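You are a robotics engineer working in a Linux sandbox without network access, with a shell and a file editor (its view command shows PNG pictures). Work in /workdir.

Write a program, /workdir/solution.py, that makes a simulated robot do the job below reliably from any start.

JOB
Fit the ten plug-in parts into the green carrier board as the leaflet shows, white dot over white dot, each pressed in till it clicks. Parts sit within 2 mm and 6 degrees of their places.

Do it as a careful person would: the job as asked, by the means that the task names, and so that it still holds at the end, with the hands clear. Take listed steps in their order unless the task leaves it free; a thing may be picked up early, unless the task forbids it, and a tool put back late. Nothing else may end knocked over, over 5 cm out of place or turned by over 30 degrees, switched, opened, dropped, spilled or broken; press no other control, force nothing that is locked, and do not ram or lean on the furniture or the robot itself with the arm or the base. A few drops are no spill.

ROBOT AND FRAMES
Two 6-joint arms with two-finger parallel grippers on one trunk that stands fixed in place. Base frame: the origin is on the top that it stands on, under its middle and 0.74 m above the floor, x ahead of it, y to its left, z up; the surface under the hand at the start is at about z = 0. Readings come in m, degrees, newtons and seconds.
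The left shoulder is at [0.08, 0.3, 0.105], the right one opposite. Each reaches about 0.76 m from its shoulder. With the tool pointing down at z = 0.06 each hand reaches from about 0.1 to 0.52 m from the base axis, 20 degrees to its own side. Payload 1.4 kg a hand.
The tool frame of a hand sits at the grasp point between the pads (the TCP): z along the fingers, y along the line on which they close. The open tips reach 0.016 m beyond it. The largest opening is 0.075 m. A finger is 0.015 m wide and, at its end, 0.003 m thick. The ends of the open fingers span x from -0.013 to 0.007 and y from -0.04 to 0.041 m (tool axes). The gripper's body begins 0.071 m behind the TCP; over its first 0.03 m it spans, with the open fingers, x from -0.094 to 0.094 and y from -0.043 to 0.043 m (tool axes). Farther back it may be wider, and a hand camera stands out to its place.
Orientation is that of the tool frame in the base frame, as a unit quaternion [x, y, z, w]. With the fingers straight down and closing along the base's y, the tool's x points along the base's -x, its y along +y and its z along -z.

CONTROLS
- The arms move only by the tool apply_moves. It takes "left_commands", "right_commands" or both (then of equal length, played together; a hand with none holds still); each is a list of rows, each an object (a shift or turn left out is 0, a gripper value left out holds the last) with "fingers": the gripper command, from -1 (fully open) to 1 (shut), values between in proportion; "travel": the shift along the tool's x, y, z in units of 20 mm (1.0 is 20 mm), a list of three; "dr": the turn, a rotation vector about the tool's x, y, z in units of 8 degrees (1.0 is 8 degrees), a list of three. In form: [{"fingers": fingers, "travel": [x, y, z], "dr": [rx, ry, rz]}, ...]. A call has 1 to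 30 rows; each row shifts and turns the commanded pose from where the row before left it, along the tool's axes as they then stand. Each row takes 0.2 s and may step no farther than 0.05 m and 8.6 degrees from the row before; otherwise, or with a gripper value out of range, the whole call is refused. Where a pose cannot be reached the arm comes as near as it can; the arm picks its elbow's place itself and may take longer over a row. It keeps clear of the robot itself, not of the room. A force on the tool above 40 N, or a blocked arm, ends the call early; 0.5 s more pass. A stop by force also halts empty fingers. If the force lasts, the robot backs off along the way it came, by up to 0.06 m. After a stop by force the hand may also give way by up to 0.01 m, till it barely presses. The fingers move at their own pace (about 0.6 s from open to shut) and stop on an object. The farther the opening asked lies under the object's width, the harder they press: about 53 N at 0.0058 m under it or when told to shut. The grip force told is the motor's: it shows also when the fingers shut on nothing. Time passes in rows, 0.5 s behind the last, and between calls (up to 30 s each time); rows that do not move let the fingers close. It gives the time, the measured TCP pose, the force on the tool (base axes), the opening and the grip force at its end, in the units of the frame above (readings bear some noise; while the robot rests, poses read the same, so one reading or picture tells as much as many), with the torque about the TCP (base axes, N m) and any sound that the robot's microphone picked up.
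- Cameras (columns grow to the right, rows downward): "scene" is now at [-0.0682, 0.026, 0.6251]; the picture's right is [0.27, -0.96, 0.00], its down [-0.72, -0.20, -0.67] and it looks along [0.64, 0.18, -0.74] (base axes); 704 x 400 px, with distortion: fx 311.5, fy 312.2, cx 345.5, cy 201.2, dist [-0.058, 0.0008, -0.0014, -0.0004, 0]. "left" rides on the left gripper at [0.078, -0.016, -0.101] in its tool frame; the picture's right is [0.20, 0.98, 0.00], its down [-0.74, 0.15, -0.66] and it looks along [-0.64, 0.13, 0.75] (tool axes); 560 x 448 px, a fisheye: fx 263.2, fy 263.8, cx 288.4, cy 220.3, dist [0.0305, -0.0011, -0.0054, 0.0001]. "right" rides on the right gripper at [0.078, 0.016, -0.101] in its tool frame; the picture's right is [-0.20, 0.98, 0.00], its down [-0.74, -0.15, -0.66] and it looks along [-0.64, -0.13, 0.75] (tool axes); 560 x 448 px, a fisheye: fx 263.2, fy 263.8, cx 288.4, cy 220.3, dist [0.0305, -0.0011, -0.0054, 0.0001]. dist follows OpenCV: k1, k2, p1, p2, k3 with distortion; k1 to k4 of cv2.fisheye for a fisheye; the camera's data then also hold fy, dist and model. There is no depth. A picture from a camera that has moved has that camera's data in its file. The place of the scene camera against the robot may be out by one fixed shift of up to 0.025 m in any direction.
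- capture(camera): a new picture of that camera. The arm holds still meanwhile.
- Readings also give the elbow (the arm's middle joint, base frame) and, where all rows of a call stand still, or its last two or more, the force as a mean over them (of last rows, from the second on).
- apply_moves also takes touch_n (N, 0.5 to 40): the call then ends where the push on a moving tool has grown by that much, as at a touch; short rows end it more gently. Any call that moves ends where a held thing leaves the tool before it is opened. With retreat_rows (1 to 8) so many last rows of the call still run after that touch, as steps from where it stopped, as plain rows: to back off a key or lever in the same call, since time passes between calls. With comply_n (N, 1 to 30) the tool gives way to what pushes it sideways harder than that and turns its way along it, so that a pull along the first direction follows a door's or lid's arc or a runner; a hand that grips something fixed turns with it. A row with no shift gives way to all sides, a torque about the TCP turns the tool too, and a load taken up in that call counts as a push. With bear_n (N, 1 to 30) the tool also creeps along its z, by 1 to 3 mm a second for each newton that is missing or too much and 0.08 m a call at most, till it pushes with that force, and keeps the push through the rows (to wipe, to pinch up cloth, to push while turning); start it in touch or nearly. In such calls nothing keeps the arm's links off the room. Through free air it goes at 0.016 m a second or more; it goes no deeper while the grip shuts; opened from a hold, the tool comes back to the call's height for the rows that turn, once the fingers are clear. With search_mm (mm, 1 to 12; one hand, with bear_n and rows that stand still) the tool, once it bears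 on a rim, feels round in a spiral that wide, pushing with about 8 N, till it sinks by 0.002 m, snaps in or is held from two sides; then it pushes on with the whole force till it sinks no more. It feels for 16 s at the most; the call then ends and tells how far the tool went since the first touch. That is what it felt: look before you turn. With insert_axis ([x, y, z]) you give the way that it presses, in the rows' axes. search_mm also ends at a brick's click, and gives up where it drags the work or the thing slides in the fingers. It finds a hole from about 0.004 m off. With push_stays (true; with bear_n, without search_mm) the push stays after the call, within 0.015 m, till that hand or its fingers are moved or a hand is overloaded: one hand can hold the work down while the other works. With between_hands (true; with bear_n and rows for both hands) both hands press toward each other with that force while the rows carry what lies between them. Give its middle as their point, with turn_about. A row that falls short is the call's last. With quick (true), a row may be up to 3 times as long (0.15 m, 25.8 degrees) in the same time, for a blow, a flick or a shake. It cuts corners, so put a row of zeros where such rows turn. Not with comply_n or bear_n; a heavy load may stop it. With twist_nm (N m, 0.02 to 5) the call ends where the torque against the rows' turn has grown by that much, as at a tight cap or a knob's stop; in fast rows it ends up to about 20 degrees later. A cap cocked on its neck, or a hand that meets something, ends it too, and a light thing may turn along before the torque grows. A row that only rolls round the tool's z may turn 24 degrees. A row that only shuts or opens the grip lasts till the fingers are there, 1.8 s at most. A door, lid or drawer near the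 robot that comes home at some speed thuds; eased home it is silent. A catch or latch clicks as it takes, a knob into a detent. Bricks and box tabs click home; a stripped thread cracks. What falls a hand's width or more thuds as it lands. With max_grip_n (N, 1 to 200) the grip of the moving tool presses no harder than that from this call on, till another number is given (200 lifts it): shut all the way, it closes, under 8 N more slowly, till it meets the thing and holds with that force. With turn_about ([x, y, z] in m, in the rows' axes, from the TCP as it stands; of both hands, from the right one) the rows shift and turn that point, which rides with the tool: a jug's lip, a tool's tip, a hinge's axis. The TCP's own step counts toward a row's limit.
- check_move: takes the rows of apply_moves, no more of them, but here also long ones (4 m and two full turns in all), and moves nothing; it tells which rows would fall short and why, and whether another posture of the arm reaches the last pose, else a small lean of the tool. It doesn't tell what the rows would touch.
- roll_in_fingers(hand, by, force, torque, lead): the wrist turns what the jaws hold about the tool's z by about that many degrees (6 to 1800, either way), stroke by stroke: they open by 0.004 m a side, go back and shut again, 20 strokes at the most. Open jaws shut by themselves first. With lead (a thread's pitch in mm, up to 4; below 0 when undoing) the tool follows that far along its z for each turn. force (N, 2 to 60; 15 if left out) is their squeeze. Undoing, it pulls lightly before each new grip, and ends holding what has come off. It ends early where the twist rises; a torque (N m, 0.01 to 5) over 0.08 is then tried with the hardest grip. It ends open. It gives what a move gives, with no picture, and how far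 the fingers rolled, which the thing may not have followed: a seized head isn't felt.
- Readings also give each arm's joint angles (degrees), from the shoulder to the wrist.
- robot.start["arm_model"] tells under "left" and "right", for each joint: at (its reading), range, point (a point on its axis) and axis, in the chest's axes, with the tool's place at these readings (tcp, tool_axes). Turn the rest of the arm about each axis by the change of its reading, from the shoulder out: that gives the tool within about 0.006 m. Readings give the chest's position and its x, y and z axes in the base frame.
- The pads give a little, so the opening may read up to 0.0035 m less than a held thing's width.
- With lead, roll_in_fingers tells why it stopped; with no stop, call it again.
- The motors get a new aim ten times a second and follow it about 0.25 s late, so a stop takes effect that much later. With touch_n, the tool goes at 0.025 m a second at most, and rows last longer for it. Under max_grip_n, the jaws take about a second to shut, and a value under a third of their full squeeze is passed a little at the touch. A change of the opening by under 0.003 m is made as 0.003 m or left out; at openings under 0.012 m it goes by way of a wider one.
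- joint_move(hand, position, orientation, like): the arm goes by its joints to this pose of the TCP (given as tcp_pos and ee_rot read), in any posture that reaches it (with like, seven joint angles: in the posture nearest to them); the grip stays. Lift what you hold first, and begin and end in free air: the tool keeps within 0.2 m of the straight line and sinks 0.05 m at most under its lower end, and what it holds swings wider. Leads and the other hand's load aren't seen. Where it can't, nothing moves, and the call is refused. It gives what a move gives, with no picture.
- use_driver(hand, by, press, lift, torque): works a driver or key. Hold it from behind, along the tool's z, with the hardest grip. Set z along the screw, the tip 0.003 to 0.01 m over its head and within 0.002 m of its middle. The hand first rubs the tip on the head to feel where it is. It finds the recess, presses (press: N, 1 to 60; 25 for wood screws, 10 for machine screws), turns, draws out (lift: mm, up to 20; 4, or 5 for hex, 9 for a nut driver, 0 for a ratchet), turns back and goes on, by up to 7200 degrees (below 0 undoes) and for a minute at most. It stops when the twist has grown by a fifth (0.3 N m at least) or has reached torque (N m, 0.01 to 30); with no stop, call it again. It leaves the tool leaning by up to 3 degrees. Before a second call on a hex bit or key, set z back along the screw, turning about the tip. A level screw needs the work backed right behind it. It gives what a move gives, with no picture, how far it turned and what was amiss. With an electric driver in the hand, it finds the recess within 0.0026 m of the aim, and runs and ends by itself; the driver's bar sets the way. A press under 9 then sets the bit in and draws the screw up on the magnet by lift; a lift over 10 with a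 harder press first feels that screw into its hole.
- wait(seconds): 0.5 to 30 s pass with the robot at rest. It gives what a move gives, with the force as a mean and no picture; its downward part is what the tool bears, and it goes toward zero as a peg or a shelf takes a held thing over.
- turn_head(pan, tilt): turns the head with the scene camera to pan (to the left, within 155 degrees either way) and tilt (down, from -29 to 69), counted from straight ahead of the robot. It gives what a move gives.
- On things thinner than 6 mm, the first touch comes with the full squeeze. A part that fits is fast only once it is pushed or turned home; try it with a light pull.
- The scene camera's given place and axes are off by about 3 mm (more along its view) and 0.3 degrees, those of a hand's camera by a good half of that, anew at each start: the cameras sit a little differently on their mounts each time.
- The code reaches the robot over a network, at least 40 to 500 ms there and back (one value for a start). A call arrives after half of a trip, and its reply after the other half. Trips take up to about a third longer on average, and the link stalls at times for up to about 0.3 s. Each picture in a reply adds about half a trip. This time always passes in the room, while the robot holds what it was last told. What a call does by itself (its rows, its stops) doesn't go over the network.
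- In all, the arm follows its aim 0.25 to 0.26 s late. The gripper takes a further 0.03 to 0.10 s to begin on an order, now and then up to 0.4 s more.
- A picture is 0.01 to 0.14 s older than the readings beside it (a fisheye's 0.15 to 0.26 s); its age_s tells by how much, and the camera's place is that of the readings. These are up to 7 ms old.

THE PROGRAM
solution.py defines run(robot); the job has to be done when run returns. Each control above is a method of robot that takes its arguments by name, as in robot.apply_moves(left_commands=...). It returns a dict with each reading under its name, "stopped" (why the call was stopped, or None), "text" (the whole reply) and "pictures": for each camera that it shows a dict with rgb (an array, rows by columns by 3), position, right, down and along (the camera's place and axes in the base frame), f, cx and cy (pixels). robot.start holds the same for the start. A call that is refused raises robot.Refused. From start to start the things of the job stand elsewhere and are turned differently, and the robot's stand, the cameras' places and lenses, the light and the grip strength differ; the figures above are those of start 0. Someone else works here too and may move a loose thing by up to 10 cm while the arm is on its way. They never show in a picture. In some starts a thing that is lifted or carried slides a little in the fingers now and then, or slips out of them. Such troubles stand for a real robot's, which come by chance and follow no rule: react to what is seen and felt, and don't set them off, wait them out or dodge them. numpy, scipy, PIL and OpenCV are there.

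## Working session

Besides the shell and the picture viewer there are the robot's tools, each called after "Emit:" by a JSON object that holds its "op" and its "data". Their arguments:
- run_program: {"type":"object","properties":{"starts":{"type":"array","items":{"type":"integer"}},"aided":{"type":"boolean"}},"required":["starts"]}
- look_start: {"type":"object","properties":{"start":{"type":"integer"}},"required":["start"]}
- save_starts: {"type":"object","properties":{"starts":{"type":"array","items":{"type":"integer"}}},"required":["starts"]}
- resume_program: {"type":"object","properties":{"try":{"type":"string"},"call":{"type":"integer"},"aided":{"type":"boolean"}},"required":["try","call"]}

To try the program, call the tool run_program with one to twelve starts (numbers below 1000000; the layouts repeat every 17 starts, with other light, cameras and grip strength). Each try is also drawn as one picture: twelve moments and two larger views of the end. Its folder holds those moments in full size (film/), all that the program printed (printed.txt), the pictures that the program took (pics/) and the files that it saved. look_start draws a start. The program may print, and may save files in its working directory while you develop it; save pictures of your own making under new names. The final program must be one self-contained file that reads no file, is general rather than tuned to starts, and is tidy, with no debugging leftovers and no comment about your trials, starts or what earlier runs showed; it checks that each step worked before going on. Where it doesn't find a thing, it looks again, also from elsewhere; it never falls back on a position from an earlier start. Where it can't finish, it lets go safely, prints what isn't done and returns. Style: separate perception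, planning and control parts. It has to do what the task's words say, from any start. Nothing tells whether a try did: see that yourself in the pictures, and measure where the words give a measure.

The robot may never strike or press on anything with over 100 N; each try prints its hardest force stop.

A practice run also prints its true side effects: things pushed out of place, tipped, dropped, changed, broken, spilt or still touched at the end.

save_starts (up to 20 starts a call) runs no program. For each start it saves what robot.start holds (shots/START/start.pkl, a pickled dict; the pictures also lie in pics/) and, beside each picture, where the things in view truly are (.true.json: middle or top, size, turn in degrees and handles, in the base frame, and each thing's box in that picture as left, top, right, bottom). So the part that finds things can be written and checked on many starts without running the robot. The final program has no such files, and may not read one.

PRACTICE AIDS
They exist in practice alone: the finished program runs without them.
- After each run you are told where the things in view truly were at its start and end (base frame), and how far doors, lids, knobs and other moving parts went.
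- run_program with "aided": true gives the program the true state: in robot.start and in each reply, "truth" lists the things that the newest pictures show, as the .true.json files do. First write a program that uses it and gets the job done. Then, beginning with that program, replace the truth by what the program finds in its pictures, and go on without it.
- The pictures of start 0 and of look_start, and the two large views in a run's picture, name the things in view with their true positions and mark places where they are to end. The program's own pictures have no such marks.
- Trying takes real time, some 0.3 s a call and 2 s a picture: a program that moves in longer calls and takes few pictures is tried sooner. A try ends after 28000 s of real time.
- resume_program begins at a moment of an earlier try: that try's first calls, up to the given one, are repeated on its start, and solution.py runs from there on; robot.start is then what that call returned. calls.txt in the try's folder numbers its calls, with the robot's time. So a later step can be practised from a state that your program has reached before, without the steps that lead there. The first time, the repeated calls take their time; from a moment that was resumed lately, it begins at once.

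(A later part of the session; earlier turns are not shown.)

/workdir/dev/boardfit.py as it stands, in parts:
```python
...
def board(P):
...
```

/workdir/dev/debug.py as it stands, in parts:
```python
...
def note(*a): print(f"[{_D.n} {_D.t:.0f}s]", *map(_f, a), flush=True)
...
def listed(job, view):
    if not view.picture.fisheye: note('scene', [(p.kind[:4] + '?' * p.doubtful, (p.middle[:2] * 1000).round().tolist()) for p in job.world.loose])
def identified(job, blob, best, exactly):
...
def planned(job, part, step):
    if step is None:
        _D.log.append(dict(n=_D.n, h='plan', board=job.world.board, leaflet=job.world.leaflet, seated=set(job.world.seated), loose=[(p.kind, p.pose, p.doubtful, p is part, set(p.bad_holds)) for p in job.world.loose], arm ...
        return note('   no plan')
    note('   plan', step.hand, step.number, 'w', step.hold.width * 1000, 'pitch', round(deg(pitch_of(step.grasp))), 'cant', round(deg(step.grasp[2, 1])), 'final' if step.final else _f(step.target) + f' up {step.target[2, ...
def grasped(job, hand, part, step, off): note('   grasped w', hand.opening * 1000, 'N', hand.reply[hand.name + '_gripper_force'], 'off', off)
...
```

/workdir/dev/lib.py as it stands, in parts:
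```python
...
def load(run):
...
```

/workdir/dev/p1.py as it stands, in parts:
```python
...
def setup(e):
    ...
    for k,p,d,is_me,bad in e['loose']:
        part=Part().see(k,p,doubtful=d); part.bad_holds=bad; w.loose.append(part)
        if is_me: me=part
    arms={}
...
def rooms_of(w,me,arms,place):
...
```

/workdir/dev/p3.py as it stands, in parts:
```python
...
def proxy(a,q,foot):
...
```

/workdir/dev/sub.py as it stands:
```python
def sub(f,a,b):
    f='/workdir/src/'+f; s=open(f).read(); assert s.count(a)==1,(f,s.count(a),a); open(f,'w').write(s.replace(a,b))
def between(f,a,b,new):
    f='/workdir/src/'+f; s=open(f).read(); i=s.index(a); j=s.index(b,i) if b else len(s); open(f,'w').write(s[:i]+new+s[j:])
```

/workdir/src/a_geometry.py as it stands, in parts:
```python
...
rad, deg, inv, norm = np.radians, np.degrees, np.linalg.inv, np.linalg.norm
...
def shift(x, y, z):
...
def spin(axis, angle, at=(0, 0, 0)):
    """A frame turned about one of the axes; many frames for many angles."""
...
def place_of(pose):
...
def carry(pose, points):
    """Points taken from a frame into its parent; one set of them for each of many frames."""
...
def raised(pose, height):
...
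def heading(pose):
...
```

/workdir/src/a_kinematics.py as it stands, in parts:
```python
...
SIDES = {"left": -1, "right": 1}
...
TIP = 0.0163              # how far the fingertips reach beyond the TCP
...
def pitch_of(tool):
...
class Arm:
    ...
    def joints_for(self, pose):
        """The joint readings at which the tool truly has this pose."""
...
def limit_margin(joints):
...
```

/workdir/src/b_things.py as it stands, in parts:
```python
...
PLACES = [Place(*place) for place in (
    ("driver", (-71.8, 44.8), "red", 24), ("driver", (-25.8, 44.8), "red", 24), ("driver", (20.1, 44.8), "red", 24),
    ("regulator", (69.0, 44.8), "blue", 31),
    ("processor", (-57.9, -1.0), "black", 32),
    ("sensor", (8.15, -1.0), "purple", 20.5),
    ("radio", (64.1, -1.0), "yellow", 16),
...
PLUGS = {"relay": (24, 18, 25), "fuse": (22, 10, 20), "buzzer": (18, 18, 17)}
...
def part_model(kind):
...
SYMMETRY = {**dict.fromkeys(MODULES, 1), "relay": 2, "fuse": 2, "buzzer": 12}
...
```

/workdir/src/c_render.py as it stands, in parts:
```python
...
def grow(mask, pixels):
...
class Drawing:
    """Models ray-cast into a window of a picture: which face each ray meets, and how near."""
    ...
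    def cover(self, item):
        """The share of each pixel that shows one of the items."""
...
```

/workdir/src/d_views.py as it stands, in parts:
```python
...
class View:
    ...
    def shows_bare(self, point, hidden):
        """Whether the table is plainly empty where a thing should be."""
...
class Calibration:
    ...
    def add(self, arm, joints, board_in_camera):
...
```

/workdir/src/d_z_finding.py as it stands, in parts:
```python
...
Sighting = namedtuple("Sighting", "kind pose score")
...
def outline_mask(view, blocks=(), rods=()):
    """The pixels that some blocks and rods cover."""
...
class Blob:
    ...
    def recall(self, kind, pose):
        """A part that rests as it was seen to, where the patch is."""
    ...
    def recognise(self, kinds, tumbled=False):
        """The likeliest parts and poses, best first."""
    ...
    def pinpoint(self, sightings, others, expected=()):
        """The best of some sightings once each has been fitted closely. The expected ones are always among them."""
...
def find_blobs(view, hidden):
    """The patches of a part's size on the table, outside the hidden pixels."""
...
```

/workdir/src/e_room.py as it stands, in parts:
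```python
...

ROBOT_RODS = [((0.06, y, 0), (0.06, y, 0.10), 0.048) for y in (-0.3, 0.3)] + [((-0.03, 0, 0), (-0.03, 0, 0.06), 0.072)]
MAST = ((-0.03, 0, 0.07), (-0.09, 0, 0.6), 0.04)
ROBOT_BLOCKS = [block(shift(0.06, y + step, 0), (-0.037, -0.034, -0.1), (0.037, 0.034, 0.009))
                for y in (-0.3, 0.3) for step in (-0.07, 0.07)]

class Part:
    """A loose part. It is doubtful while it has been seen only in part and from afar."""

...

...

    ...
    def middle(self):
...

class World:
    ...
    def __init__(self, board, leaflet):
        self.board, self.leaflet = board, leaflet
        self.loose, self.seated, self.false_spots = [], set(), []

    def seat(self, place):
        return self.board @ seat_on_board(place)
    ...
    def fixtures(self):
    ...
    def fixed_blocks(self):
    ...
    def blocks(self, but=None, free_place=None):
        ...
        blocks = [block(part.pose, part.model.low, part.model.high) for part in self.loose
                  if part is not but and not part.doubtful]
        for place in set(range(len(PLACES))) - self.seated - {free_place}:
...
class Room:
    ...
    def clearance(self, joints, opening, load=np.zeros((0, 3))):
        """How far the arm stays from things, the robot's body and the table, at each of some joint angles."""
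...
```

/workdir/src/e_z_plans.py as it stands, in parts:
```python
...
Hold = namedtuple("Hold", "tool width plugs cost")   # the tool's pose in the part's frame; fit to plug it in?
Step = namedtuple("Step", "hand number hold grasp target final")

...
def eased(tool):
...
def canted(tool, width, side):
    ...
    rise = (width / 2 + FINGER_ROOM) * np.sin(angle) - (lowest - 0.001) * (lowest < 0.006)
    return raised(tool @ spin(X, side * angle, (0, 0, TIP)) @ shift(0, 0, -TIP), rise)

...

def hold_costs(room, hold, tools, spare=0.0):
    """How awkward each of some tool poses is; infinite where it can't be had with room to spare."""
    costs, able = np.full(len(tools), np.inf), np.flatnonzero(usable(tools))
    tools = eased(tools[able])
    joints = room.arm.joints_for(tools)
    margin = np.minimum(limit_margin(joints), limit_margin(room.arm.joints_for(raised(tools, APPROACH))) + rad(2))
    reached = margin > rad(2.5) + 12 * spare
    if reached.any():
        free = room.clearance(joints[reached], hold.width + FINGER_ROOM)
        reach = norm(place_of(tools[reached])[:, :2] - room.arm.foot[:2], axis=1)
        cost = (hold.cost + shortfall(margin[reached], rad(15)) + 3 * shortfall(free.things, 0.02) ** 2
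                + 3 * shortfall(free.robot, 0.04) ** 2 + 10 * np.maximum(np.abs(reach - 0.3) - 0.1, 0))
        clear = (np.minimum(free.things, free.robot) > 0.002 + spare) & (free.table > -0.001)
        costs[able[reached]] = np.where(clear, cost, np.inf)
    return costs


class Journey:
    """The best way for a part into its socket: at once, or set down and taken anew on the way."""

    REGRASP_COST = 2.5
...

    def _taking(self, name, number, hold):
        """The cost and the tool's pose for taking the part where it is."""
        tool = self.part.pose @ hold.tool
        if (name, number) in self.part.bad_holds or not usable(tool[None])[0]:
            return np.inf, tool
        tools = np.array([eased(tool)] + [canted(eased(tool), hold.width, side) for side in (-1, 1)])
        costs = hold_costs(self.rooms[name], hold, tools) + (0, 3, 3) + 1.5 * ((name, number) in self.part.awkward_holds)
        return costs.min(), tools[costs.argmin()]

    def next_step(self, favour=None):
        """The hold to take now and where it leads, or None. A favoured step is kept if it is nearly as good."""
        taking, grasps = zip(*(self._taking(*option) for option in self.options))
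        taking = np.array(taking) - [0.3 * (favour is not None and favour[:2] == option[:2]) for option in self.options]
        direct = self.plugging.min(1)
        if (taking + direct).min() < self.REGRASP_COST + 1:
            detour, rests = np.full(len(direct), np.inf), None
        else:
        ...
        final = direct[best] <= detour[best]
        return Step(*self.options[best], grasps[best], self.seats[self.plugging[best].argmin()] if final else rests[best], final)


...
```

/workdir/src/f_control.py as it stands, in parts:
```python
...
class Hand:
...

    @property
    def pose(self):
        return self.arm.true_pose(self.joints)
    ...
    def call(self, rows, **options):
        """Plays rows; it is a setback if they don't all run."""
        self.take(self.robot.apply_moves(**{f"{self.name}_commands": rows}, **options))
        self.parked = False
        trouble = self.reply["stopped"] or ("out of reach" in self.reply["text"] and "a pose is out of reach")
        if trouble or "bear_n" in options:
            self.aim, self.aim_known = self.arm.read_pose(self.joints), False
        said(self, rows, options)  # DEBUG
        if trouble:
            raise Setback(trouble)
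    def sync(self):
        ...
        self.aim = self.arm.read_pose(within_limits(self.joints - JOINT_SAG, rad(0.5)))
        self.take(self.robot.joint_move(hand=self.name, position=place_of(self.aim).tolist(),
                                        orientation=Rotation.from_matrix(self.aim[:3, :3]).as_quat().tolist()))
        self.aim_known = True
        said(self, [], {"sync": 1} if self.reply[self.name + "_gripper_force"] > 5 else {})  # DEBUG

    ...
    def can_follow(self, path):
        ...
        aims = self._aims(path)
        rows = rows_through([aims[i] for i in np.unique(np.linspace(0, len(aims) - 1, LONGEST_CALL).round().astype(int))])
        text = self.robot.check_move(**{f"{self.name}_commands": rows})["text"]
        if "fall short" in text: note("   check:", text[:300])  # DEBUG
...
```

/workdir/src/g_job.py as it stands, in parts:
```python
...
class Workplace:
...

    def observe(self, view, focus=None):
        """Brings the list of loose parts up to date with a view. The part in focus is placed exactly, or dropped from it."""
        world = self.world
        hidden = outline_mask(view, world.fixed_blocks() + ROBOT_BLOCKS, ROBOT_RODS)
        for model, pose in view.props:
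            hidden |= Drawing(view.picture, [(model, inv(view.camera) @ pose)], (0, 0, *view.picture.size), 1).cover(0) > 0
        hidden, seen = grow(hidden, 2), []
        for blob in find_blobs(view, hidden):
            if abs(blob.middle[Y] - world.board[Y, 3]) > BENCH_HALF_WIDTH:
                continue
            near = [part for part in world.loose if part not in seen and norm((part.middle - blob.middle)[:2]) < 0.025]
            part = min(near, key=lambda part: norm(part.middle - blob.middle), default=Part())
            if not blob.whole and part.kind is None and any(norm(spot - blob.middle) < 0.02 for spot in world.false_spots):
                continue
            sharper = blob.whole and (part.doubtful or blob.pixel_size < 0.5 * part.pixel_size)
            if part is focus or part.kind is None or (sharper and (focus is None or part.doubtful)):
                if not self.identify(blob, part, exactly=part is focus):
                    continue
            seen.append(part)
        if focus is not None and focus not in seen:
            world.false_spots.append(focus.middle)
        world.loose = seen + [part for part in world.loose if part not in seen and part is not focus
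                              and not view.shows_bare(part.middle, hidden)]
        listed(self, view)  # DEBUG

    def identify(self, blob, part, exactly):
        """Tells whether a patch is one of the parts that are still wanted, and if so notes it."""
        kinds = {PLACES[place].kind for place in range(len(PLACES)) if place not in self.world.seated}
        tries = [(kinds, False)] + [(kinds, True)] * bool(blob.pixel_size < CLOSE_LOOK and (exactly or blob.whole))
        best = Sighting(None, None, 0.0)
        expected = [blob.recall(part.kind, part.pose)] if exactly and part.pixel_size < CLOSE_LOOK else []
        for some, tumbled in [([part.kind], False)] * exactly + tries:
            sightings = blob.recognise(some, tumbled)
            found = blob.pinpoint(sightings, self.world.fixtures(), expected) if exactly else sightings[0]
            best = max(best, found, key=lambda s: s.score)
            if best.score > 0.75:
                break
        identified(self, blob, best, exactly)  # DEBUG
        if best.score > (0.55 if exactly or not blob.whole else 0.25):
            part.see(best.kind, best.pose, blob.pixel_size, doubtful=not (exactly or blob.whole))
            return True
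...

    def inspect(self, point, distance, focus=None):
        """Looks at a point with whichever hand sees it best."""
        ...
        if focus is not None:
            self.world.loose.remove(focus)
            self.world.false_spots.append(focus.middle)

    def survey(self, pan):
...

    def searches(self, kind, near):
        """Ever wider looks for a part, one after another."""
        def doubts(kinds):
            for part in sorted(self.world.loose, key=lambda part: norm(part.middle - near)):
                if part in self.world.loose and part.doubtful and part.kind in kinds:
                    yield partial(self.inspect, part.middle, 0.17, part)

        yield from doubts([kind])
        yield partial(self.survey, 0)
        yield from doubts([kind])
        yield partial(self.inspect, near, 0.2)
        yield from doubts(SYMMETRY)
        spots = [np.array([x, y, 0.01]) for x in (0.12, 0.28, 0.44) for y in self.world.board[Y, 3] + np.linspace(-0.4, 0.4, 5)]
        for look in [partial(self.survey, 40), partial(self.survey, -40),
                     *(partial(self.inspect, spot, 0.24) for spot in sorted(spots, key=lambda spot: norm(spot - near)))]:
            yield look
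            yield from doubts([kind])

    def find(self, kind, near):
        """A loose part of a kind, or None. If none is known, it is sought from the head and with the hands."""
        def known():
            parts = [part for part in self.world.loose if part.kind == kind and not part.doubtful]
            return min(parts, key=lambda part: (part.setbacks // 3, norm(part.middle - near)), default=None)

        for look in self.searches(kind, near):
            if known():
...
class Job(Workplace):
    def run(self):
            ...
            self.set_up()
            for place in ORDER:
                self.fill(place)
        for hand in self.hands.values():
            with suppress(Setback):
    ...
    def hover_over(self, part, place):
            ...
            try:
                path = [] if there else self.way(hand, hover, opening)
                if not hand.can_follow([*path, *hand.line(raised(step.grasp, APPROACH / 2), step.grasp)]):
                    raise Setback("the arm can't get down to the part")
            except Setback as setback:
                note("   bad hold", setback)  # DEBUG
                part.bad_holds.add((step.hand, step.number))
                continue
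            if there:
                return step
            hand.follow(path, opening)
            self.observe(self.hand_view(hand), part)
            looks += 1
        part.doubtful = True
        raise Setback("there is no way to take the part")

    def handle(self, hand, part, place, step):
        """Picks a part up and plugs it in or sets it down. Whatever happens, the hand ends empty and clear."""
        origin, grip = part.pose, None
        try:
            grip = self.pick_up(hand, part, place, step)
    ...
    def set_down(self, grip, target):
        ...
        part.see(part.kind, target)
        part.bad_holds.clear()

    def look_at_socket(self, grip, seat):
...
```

```bash
cd /workdir/dev; cat > e2.py <<'E'
from sub import *
# ---- parts and their certainty
between('e_room.py','class Part:','    @property\n    def middle','''GLIMPSED, SEEN, CERTAIN = range(3)    # a part has been seen in part from afar, whole from afar, or closely


class Part:
    """A loose part, and what has gone wrong with it so far."""

    def __init__(self):
        self.kind = self.pose = self.model = None
        self.pixel_size, self.certainty, self.setbacks = np.inf, GLIMPSED, 0
        self.bad_grasps, self.awkward_holds = set(), set()    # those that can't be had, and those that have failed

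    def see(self, kind, pose, pixel_size=np.inf, certainty=CERTAIN):
        if kind == "buzzer" and pose[Z, Z] > 0.99:
            pose = pose @ spin(Z, -heading(pose))
        if self.kind != kind or norm(carry(pose, self.model.middle) - self.middle) > 0.015:
            self.bad_grasps.clear()
        self.kind, self.pose, self.model = kind, pose, part_model(kind)
        self.pixel_size, self.certainty = pixel_size, certainty
        return self

''')
sub('e_room.py','self.loose, self.seated, self.false_spots = [], set(), []','self.loose, self.lost, self.seated = [], [], set()')
sub('e_room.py','''    def seat(self, place):''','''    def lose(self, part):
        """Strikes a part off the list, since a close look hasn't shown it."""
        self.loose.remove(part)
        self.lost.append(part)

    def seat(self, place):''')
sub('e_room.py','if part is not but and not part.doubtful]','if part is not but and part.certainty > GLIMPSED]')
sub('e_room.py','((-0.03, 0, 0), (-0.03, 0, 0.06), 0.072)','((-0.03, 0, 0), (-0.03, 0, 0.06), 0.076)')

between('g_job.py','    def observe(self','    def inspect(self','''    def observe(self, view, focus=None):
        """Brings the list of loose parts up to date with a view. The part in focus is placed exactly, or struck off."""
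        world = self.world
        hidden = outline_mask(view, world.fixed_blocks() + ROBOT_BLOCKS, ROBOT_RODS)
        for model, pose in view.props:
            hidden |= Drawing(view.picture, [(model, inv(view.camera) @ pose)], (0, 0, *view.picture.size), 1).cover(0) > 0
        hidden, seen = grow(hidden, 2), []
        for blob in find_blobs(view, hidden):
            near = [part for part in world.loose + world.lost if part not in seen and norm((part.middle - blob.middle)[:2]) < 0.025]
            part = min(near, key=lambda part: (part in world.lost, norm(part.middle - blob.middle)), default=Part())
            if abs(blob.middle[Y] - world.board[Y, 3]) > BENCH_HALF_WIDTH or (part in world.lost and not blob.whole):
                continue
            sharper = blob.whole and (part.certainty == GLIMPSED or (focus is None and blob.pixel_size < 0.5 * part.pixel_size))
            if part is focus or part not in world.loose:
                if not self.identify(blob, part, part is focus):
                    continue
            elif sharper:
                self.identify(blob, part, False)
            seen.append(part)
        if focus is not None and focus not in seen:
            world.lose(focus)
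        world.lost = [part for part in world.lost if part not in seen]
        world.loose = seen + [part for part in world.loose if part not in seen and not view.shows_bare(part.middle, hidden)]
        listed(self, view)  # DEBUG

    def identify(self, blob, part, exactly):
        """Tells whether a patch is one of the parts that are still wanted, and if so notes it."""
        kinds = {PLACES[place].kind for place in range(len(PLACES)) if place not in self.world.seated}
        tries = [(kinds, False)] + [(kinds, True)] * bool(blob.pixel_size < CLOSE_LOOK and (exactly or blob.whole))
        best = Sighting(None, None, 0.0)
        expected = [blob.recall(part.kind, part.pose)] if exactly and part.pixel_size < CLOSE_LOOK else []
        for some, tumbled in [([part.kind], False)] * exactly + tries:
            sightings = blob.recognise(some, tumbled)
            found = blob.pinpoint(sightings, self.world.fixtures(), expected) if exactly else sightings[0]
            best = max(best, found, key=lambda s: s.score)
            if best.score > 0.75:
                break
        identified(self, blob, best, exactly)  # DEBUG
        certainty = CERTAIN if exactly else SEEN if blob.whole else GLIMPSED
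        enough = best.score > (0.25 if certainty == SEEN and part.certainty == GLIMPSED else 0.5)
        if enough:
            part.see(best.kind, best.pose, blob.pixel_size, certainty)
        return enough

''')
sub('g_job.py','''            self.world.loose.remove(focus)
            self.world.false_spots.append(focus.middle)
''','''            self.world.lose(focus)
''')
between('g_job.py','    def searches(self','        for look in self.searches','''    def searches(self, kind, near):
        """Ever wider looks for a part, one after another."""
        def closer_looks(kinds, certainty):
            for part in sorted(self.world.loose, key=lambda part: (part.kind != kind, part.certainty, norm(part.middle - near))):
                if part in self.world.loose and part.kind in kinds and part.certainty <= certainty:
                    yield partial(self.inspect, part.middle, 0.17, part)

        yield from closer_looks([kind], GLIMPSED)
        yield partial(self.survey, 0)
        yield from closer_looks([kind], GLIMPSED)
        yield partial(self.inspect, near, 0.2)
        yield from closer_looks(SYMMETRY, SEEN)
        spots = [np.array([x, y, 0.01]) for x in (0.12, 0.28, 0.44) for y in self.world.board[Y, 3] + np.linspace(-0.4, 0.4, 5)]
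        for look in [partial(self.survey, 40), partial(self.survey, -40),
                     *(partial(self.inspect, spot, 0.24) for spot in sorted(spots, key=lambda spot: norm(spot - near)))]:
            yield look
            yield from closer_looks(SYMMETRY, SEEN)

    def find(self, kind, near):
        """A loose part of a kind, or None. If none is known, it is sought from the head and with the hands."""
        def known():
            parts = [part for part in self.world.loose if part.kind == kind and part.certainty > GLIMPSED]
            return min(parts, key=lambda part: (part.setbacks // 3, norm(part.middle - near)), default=None)

''')
sub('g_job.py','''            for place in ORDER:
                self.fill(place)
''','''            for place in ORDER * 2:
                if place not in self.world.seated:
                    self.fill(place)
''')
between('g_job.py','            try:\n                path = [] if there','    def handle(self','''            try:
                path = [] if there else self.way(hand, hover, opening)
                if not hand.can_follow([*path, *hand.line(raised(step.grasp, APPROACH / 2), step.grasp)]):
                    raise Setback("the arm can't get down to the part")
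                if there:
                    return step
                hand.follow(path, opening)
            except Setback as setback:
                note("   bad hold", setback)  # DEBUG
                part.bad_grasps.add((step.hand, step.number, step.variant))
                continue
            self.observe(self.hand_view(hand), part)
            looks += 1
            if part not in self.world.loose:
                part.awkward_holds.add((step.hand, step.number))
        part.certainty = GLIMPSED
        raise Setback("there is no way to take the part")

''')
sub('g_job.py','        part.bad_holds.clear()\n','        part.bad_grasps.clear()\n')

# ---- grasp variants
sub('e_z_plans.py','"hand number hold grasp target final"','"hand number hold variant grasp target final"')
between('e_z_plans.py','def hold_costs(','class Journey','''def hold_costs(room, hold, tools, spare=0.0):
    """How awkward each of some tool poses is; infinite where it can't be had with room to spare."""
    costs, able = np.full(len(tools), np.inf), np.flatnonzero(usable(tools))
    tools = eased(tools[able])
    joints, above = room.arm.joints_for(tools), room.arm.joints_for(raised(tools, APPROACH))
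    margin = np.minimum(limit_margin(joints), limit_margin(above) + rad(2))
    reached = margin > rad(2.5) + 12 * spare
    if reached.any():
        things, robot, table = room.clearance(joints[reached], hold.width + FINGER_ROOM)
        if not spare:
            robot = np.minimum(robot, room.clearance(above[reached], hold.width + FINGER_ROOM).robot + 0.003)
        reach = norm(place_of(tools[reached])[:, :2] - room.arm.foot[:2], axis=1)
        cost = (hold.cost + shortfall(margin[reached], rad(15)) + 3 * shortfall(things, 0.02) ** 2
                + 7 * shortfall(robot, 0.04) ** 2 + 10 * np.maximum(np.abs(reach - 0.3) - 0.1, 0))
        clear = (np.minimum(things, robot) > 0.002 + spare) & (table > -0.001)
        costs[able[reached]] = np.where(clear, cost, np.inf)
    return costs


''')
between('e_z_plans.py','    def _taking(self','    def next_step','''    def _taking(self, name, number, hold):
        """For taking the part where it is: the cost, the best of some variants, and the tool's pose.

        In a tight place the tool may lean sideways, and take a solid part with its very tips."""
        part, tool = self.part, self.part.pose @ hold.tool
        if not usable(tool[None])[0]:
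            return np.inf, 0, tool
        depths = [0] + [0.3 * np.ptp(carry(part.pose, part.model.outline)[:, Z])] * (part.kind in PLUGS and not hold.plugs)
        variants = list(itertools.product(depths, (0, -1, 1)))
        tools = np.array([canted(eased(tool) @ shift(0, 0, -depth), hold.width, side) for depth, side in variants])
        costs = hold_costs(self.rooms[name], hold, tools) + 1.5 * ((name, number) in part.awkward_holds)
        costs += [np.inf if (name, number, index) in part.bad_grasps else 2 * (depth > 0) + 3 * abs(side)
                  for index, (depth, side) in enumerate(variants)]
        return costs.min(), costs.argmin(), tools[costs.argmin()]

''')
sub('e_z_plans.py','taking, grasps = zip(','taking, variants, grasps = zip(')
sub('e_z_plans.py','''        return Step(*self.options[best], grasps[best], self.seats[self.plugging[best].argmin()] if final else rests[best], final)
''','''        target = self.seats[self.plugging[best].argmin()] if final else rests[best]
        return Step(*self.options[best], variants[best], grasps[best], target, final)
''')
sub('e_z_plans.py','''    return raised(tool @ spin(X, side * angle, (0, 0, TIP)) @ shift(0, 0, -TIP), rise)''','''    return raised(tool @ spin(X, side * angle, (0, 0, TIP)) @ shift(0, 0, -TIP), abs(side) * rise)''')
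sub('f_control.py','''        rows = rows_through([aims[i] for i in np.unique(np.linspace(0, len(aims) - 1, LONGEST_CALL).round().astype(int))])
''','''        early = np.linspace(0, max(len(aims) - LONGEST_CALL // 2, 0), LONGEST_CALL // 2).round().astype(int)
        rows = rows_through([aims[i] for i in np.union1d(early, range(early[-1], len(aims)))])
''')
E
python e2.py; sed -i "s/'?' \* p.doubtful/'?' * (p.certainty == 0)/; s/p.doubtful, p is part, set(p.bad_holds)/p.certainty, p is part, set(p.bad_grasps)/; s/note('   plan', step.hand, step.number,/note('   plan', step.hand, f'{step.number}.{step.variant}',/" debug.py; grep -n "doubtful\|bad_holds\|false_spots" ../src/*.py debug.py truth.py
sed -i 's/part=Part().see(k,p,doubtful=d); part.bad_holds=bad;/part=Part().see(k,p,certainty=(0 if d else 2) if isinstance(d,(bool,np.bool_)) else d);/' p1.py
cat > p4.py <<'E'
from p3h import *
L=load('025_start0'); e=[e for e in L['log'] if e['h']=='plan'][-1]
w,me,arms=setup(e); rooms=rooms_of(w,me,arms,7)
q0={h:[m for m in L['moves'] if m['n']<=323 and m['h']==h][-1]['end'] for h in SIDES}
for i in range(9):
    t=time.time(); j=Journey(w,me,7,rooms); s=j.next_step()
    if s is None: break
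    a=arms[s.hand]; room=rooms[s.hand]; hv=lookout(a,s.grasp); path=route(room,q0[s.hand],hv,s.hold.width+0.022)
    q=a.joints_for(s.grasp)
    print(s.hand,s.number,s.variant,'cost %.1f'%j.cost,'pitch %.0f'%deg(pitch_of(s.grasp)),np.ravel(room.clearance(q[None],s.hold.width+FINGER_ROOM))*1000,'proxy',round(proxy(a,q,arms['left'].foot)),None if path is None else round(min(proxy(a,x,arms['left'].foot) for x in path)),s.target[2,:3].round(),'%.1fs'%(time.time()-t))
    me.bad_grasps.add((s.hand,s.number,s.variant))
E
head -7 p3.py > p3h.py; python p4.py
```

```text
left 18 1 cost 12.5 pitch -36 [45.605 19.446  1.878] proxy 8 8 [0. 0. 1.] 1.0s
left 18 0 cost 12.9 pitch -36 [50.     5.985  2.27 ] proxy -3 -3 [0. 0. 1.] 1.0s
left 18 4 cost 14.5 pitch -36 [49.659 18.669  7.639] proxy 9 9 [0. 0. 1.] 1.0s
left 18 3 cost 14.5 pitch -36 [50.     8.017  6.695] proxy -2 -2 [0. 0. 1.] 1.0s
left 12 1 cost 16.4 pitch 0 [49.637 13.855  1.154] proxy 3 3 [0. 1. 0.] 1.0s
left 13 2 cost 16.4 pitch -0 [49.436 13.93   1.154] proxy -2 -2 [0. 1. 0.] 1.0s
left 14 1 cost 16.5 pitch -18 [47.759 14.7    1.341] proxy 4 4 [0. 1. 0.] 1.0s
left 17 2 cost 16.6 pitch -19 [42.536 15.58   1.346] proxy -3 -3 [0. 1. 0.] 1.0s
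left 16 1 cost 17.7 pitch 19 [47.465 11.033  1.35 ] proxy 4 4 [0. 1. 0.] 1.0s
```

```bash
cd /workdir/dev; cat > e3.py <<'E'
from sub import *
sub('g_job.py','''        part.certainty = GLIMPSED
        raise Setback("there is no way''','''        raise Setback("there is no way''')
sub('f_control.py','''        self.take(self.robot.apply_moves(**{f"{self.name}_commands": rows}, **options))
        self.parked = False
''','''        try:
            self.take(self.robot.apply_moves(**{f"{self.name}_commands": rows}, **options))
        except self.robot.Refused as refusal:
            self.aim_known = False
            raise Setback(refusal) from None
        self.parked = False
''')
sub('f_control.py','''        self.take(self.robot.joint_move(hand=self.name, position=place_of(self.aim).tolist(),
                                        orientation=Rotation.from_matrix(self.aim[:3, :3]).as_quat().tolist()))
        self.aim_known = True
''','''        with suppress(self.robot.Refused):
            self.take(self.robot.joint_move(hand=self.name, position=place_of(self.aim).tolist(),
                                            orientation=Rotation.from_matrix(self.aim[:3, :3]).as_quat().tolist()))
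            self.aim_known = True
        if not self.aim_known: note("   SYNC REFUSED")  # DEBUG
''')
E
python e3.py; cd ..; python build.py dev; cat > dev/sum.sh <<'E'
#!/bin/bash
# notable events of a run
for d in /workdir/runs/$1*; do echo "== $(basename $d): $(tail -2 $d/printed.txt | tr '\n' ' ' | cut -c1-150)"; grep -h "SETBACK\|trouble\|no plan\|bad hold\|Traceback\|Error\|CUT\|REFUSED\|pop\|thud\|stopped\|wide\|in hand: none\|out of reach" $d/printed.txt | sed -E "s/ +/ /g; s/ F \[[^]]*\]//" | cut -c1-${W:-150} | head -${N:-12}; done
E
chmod +x dev/sum.sh
```

```text
2246 lines
```

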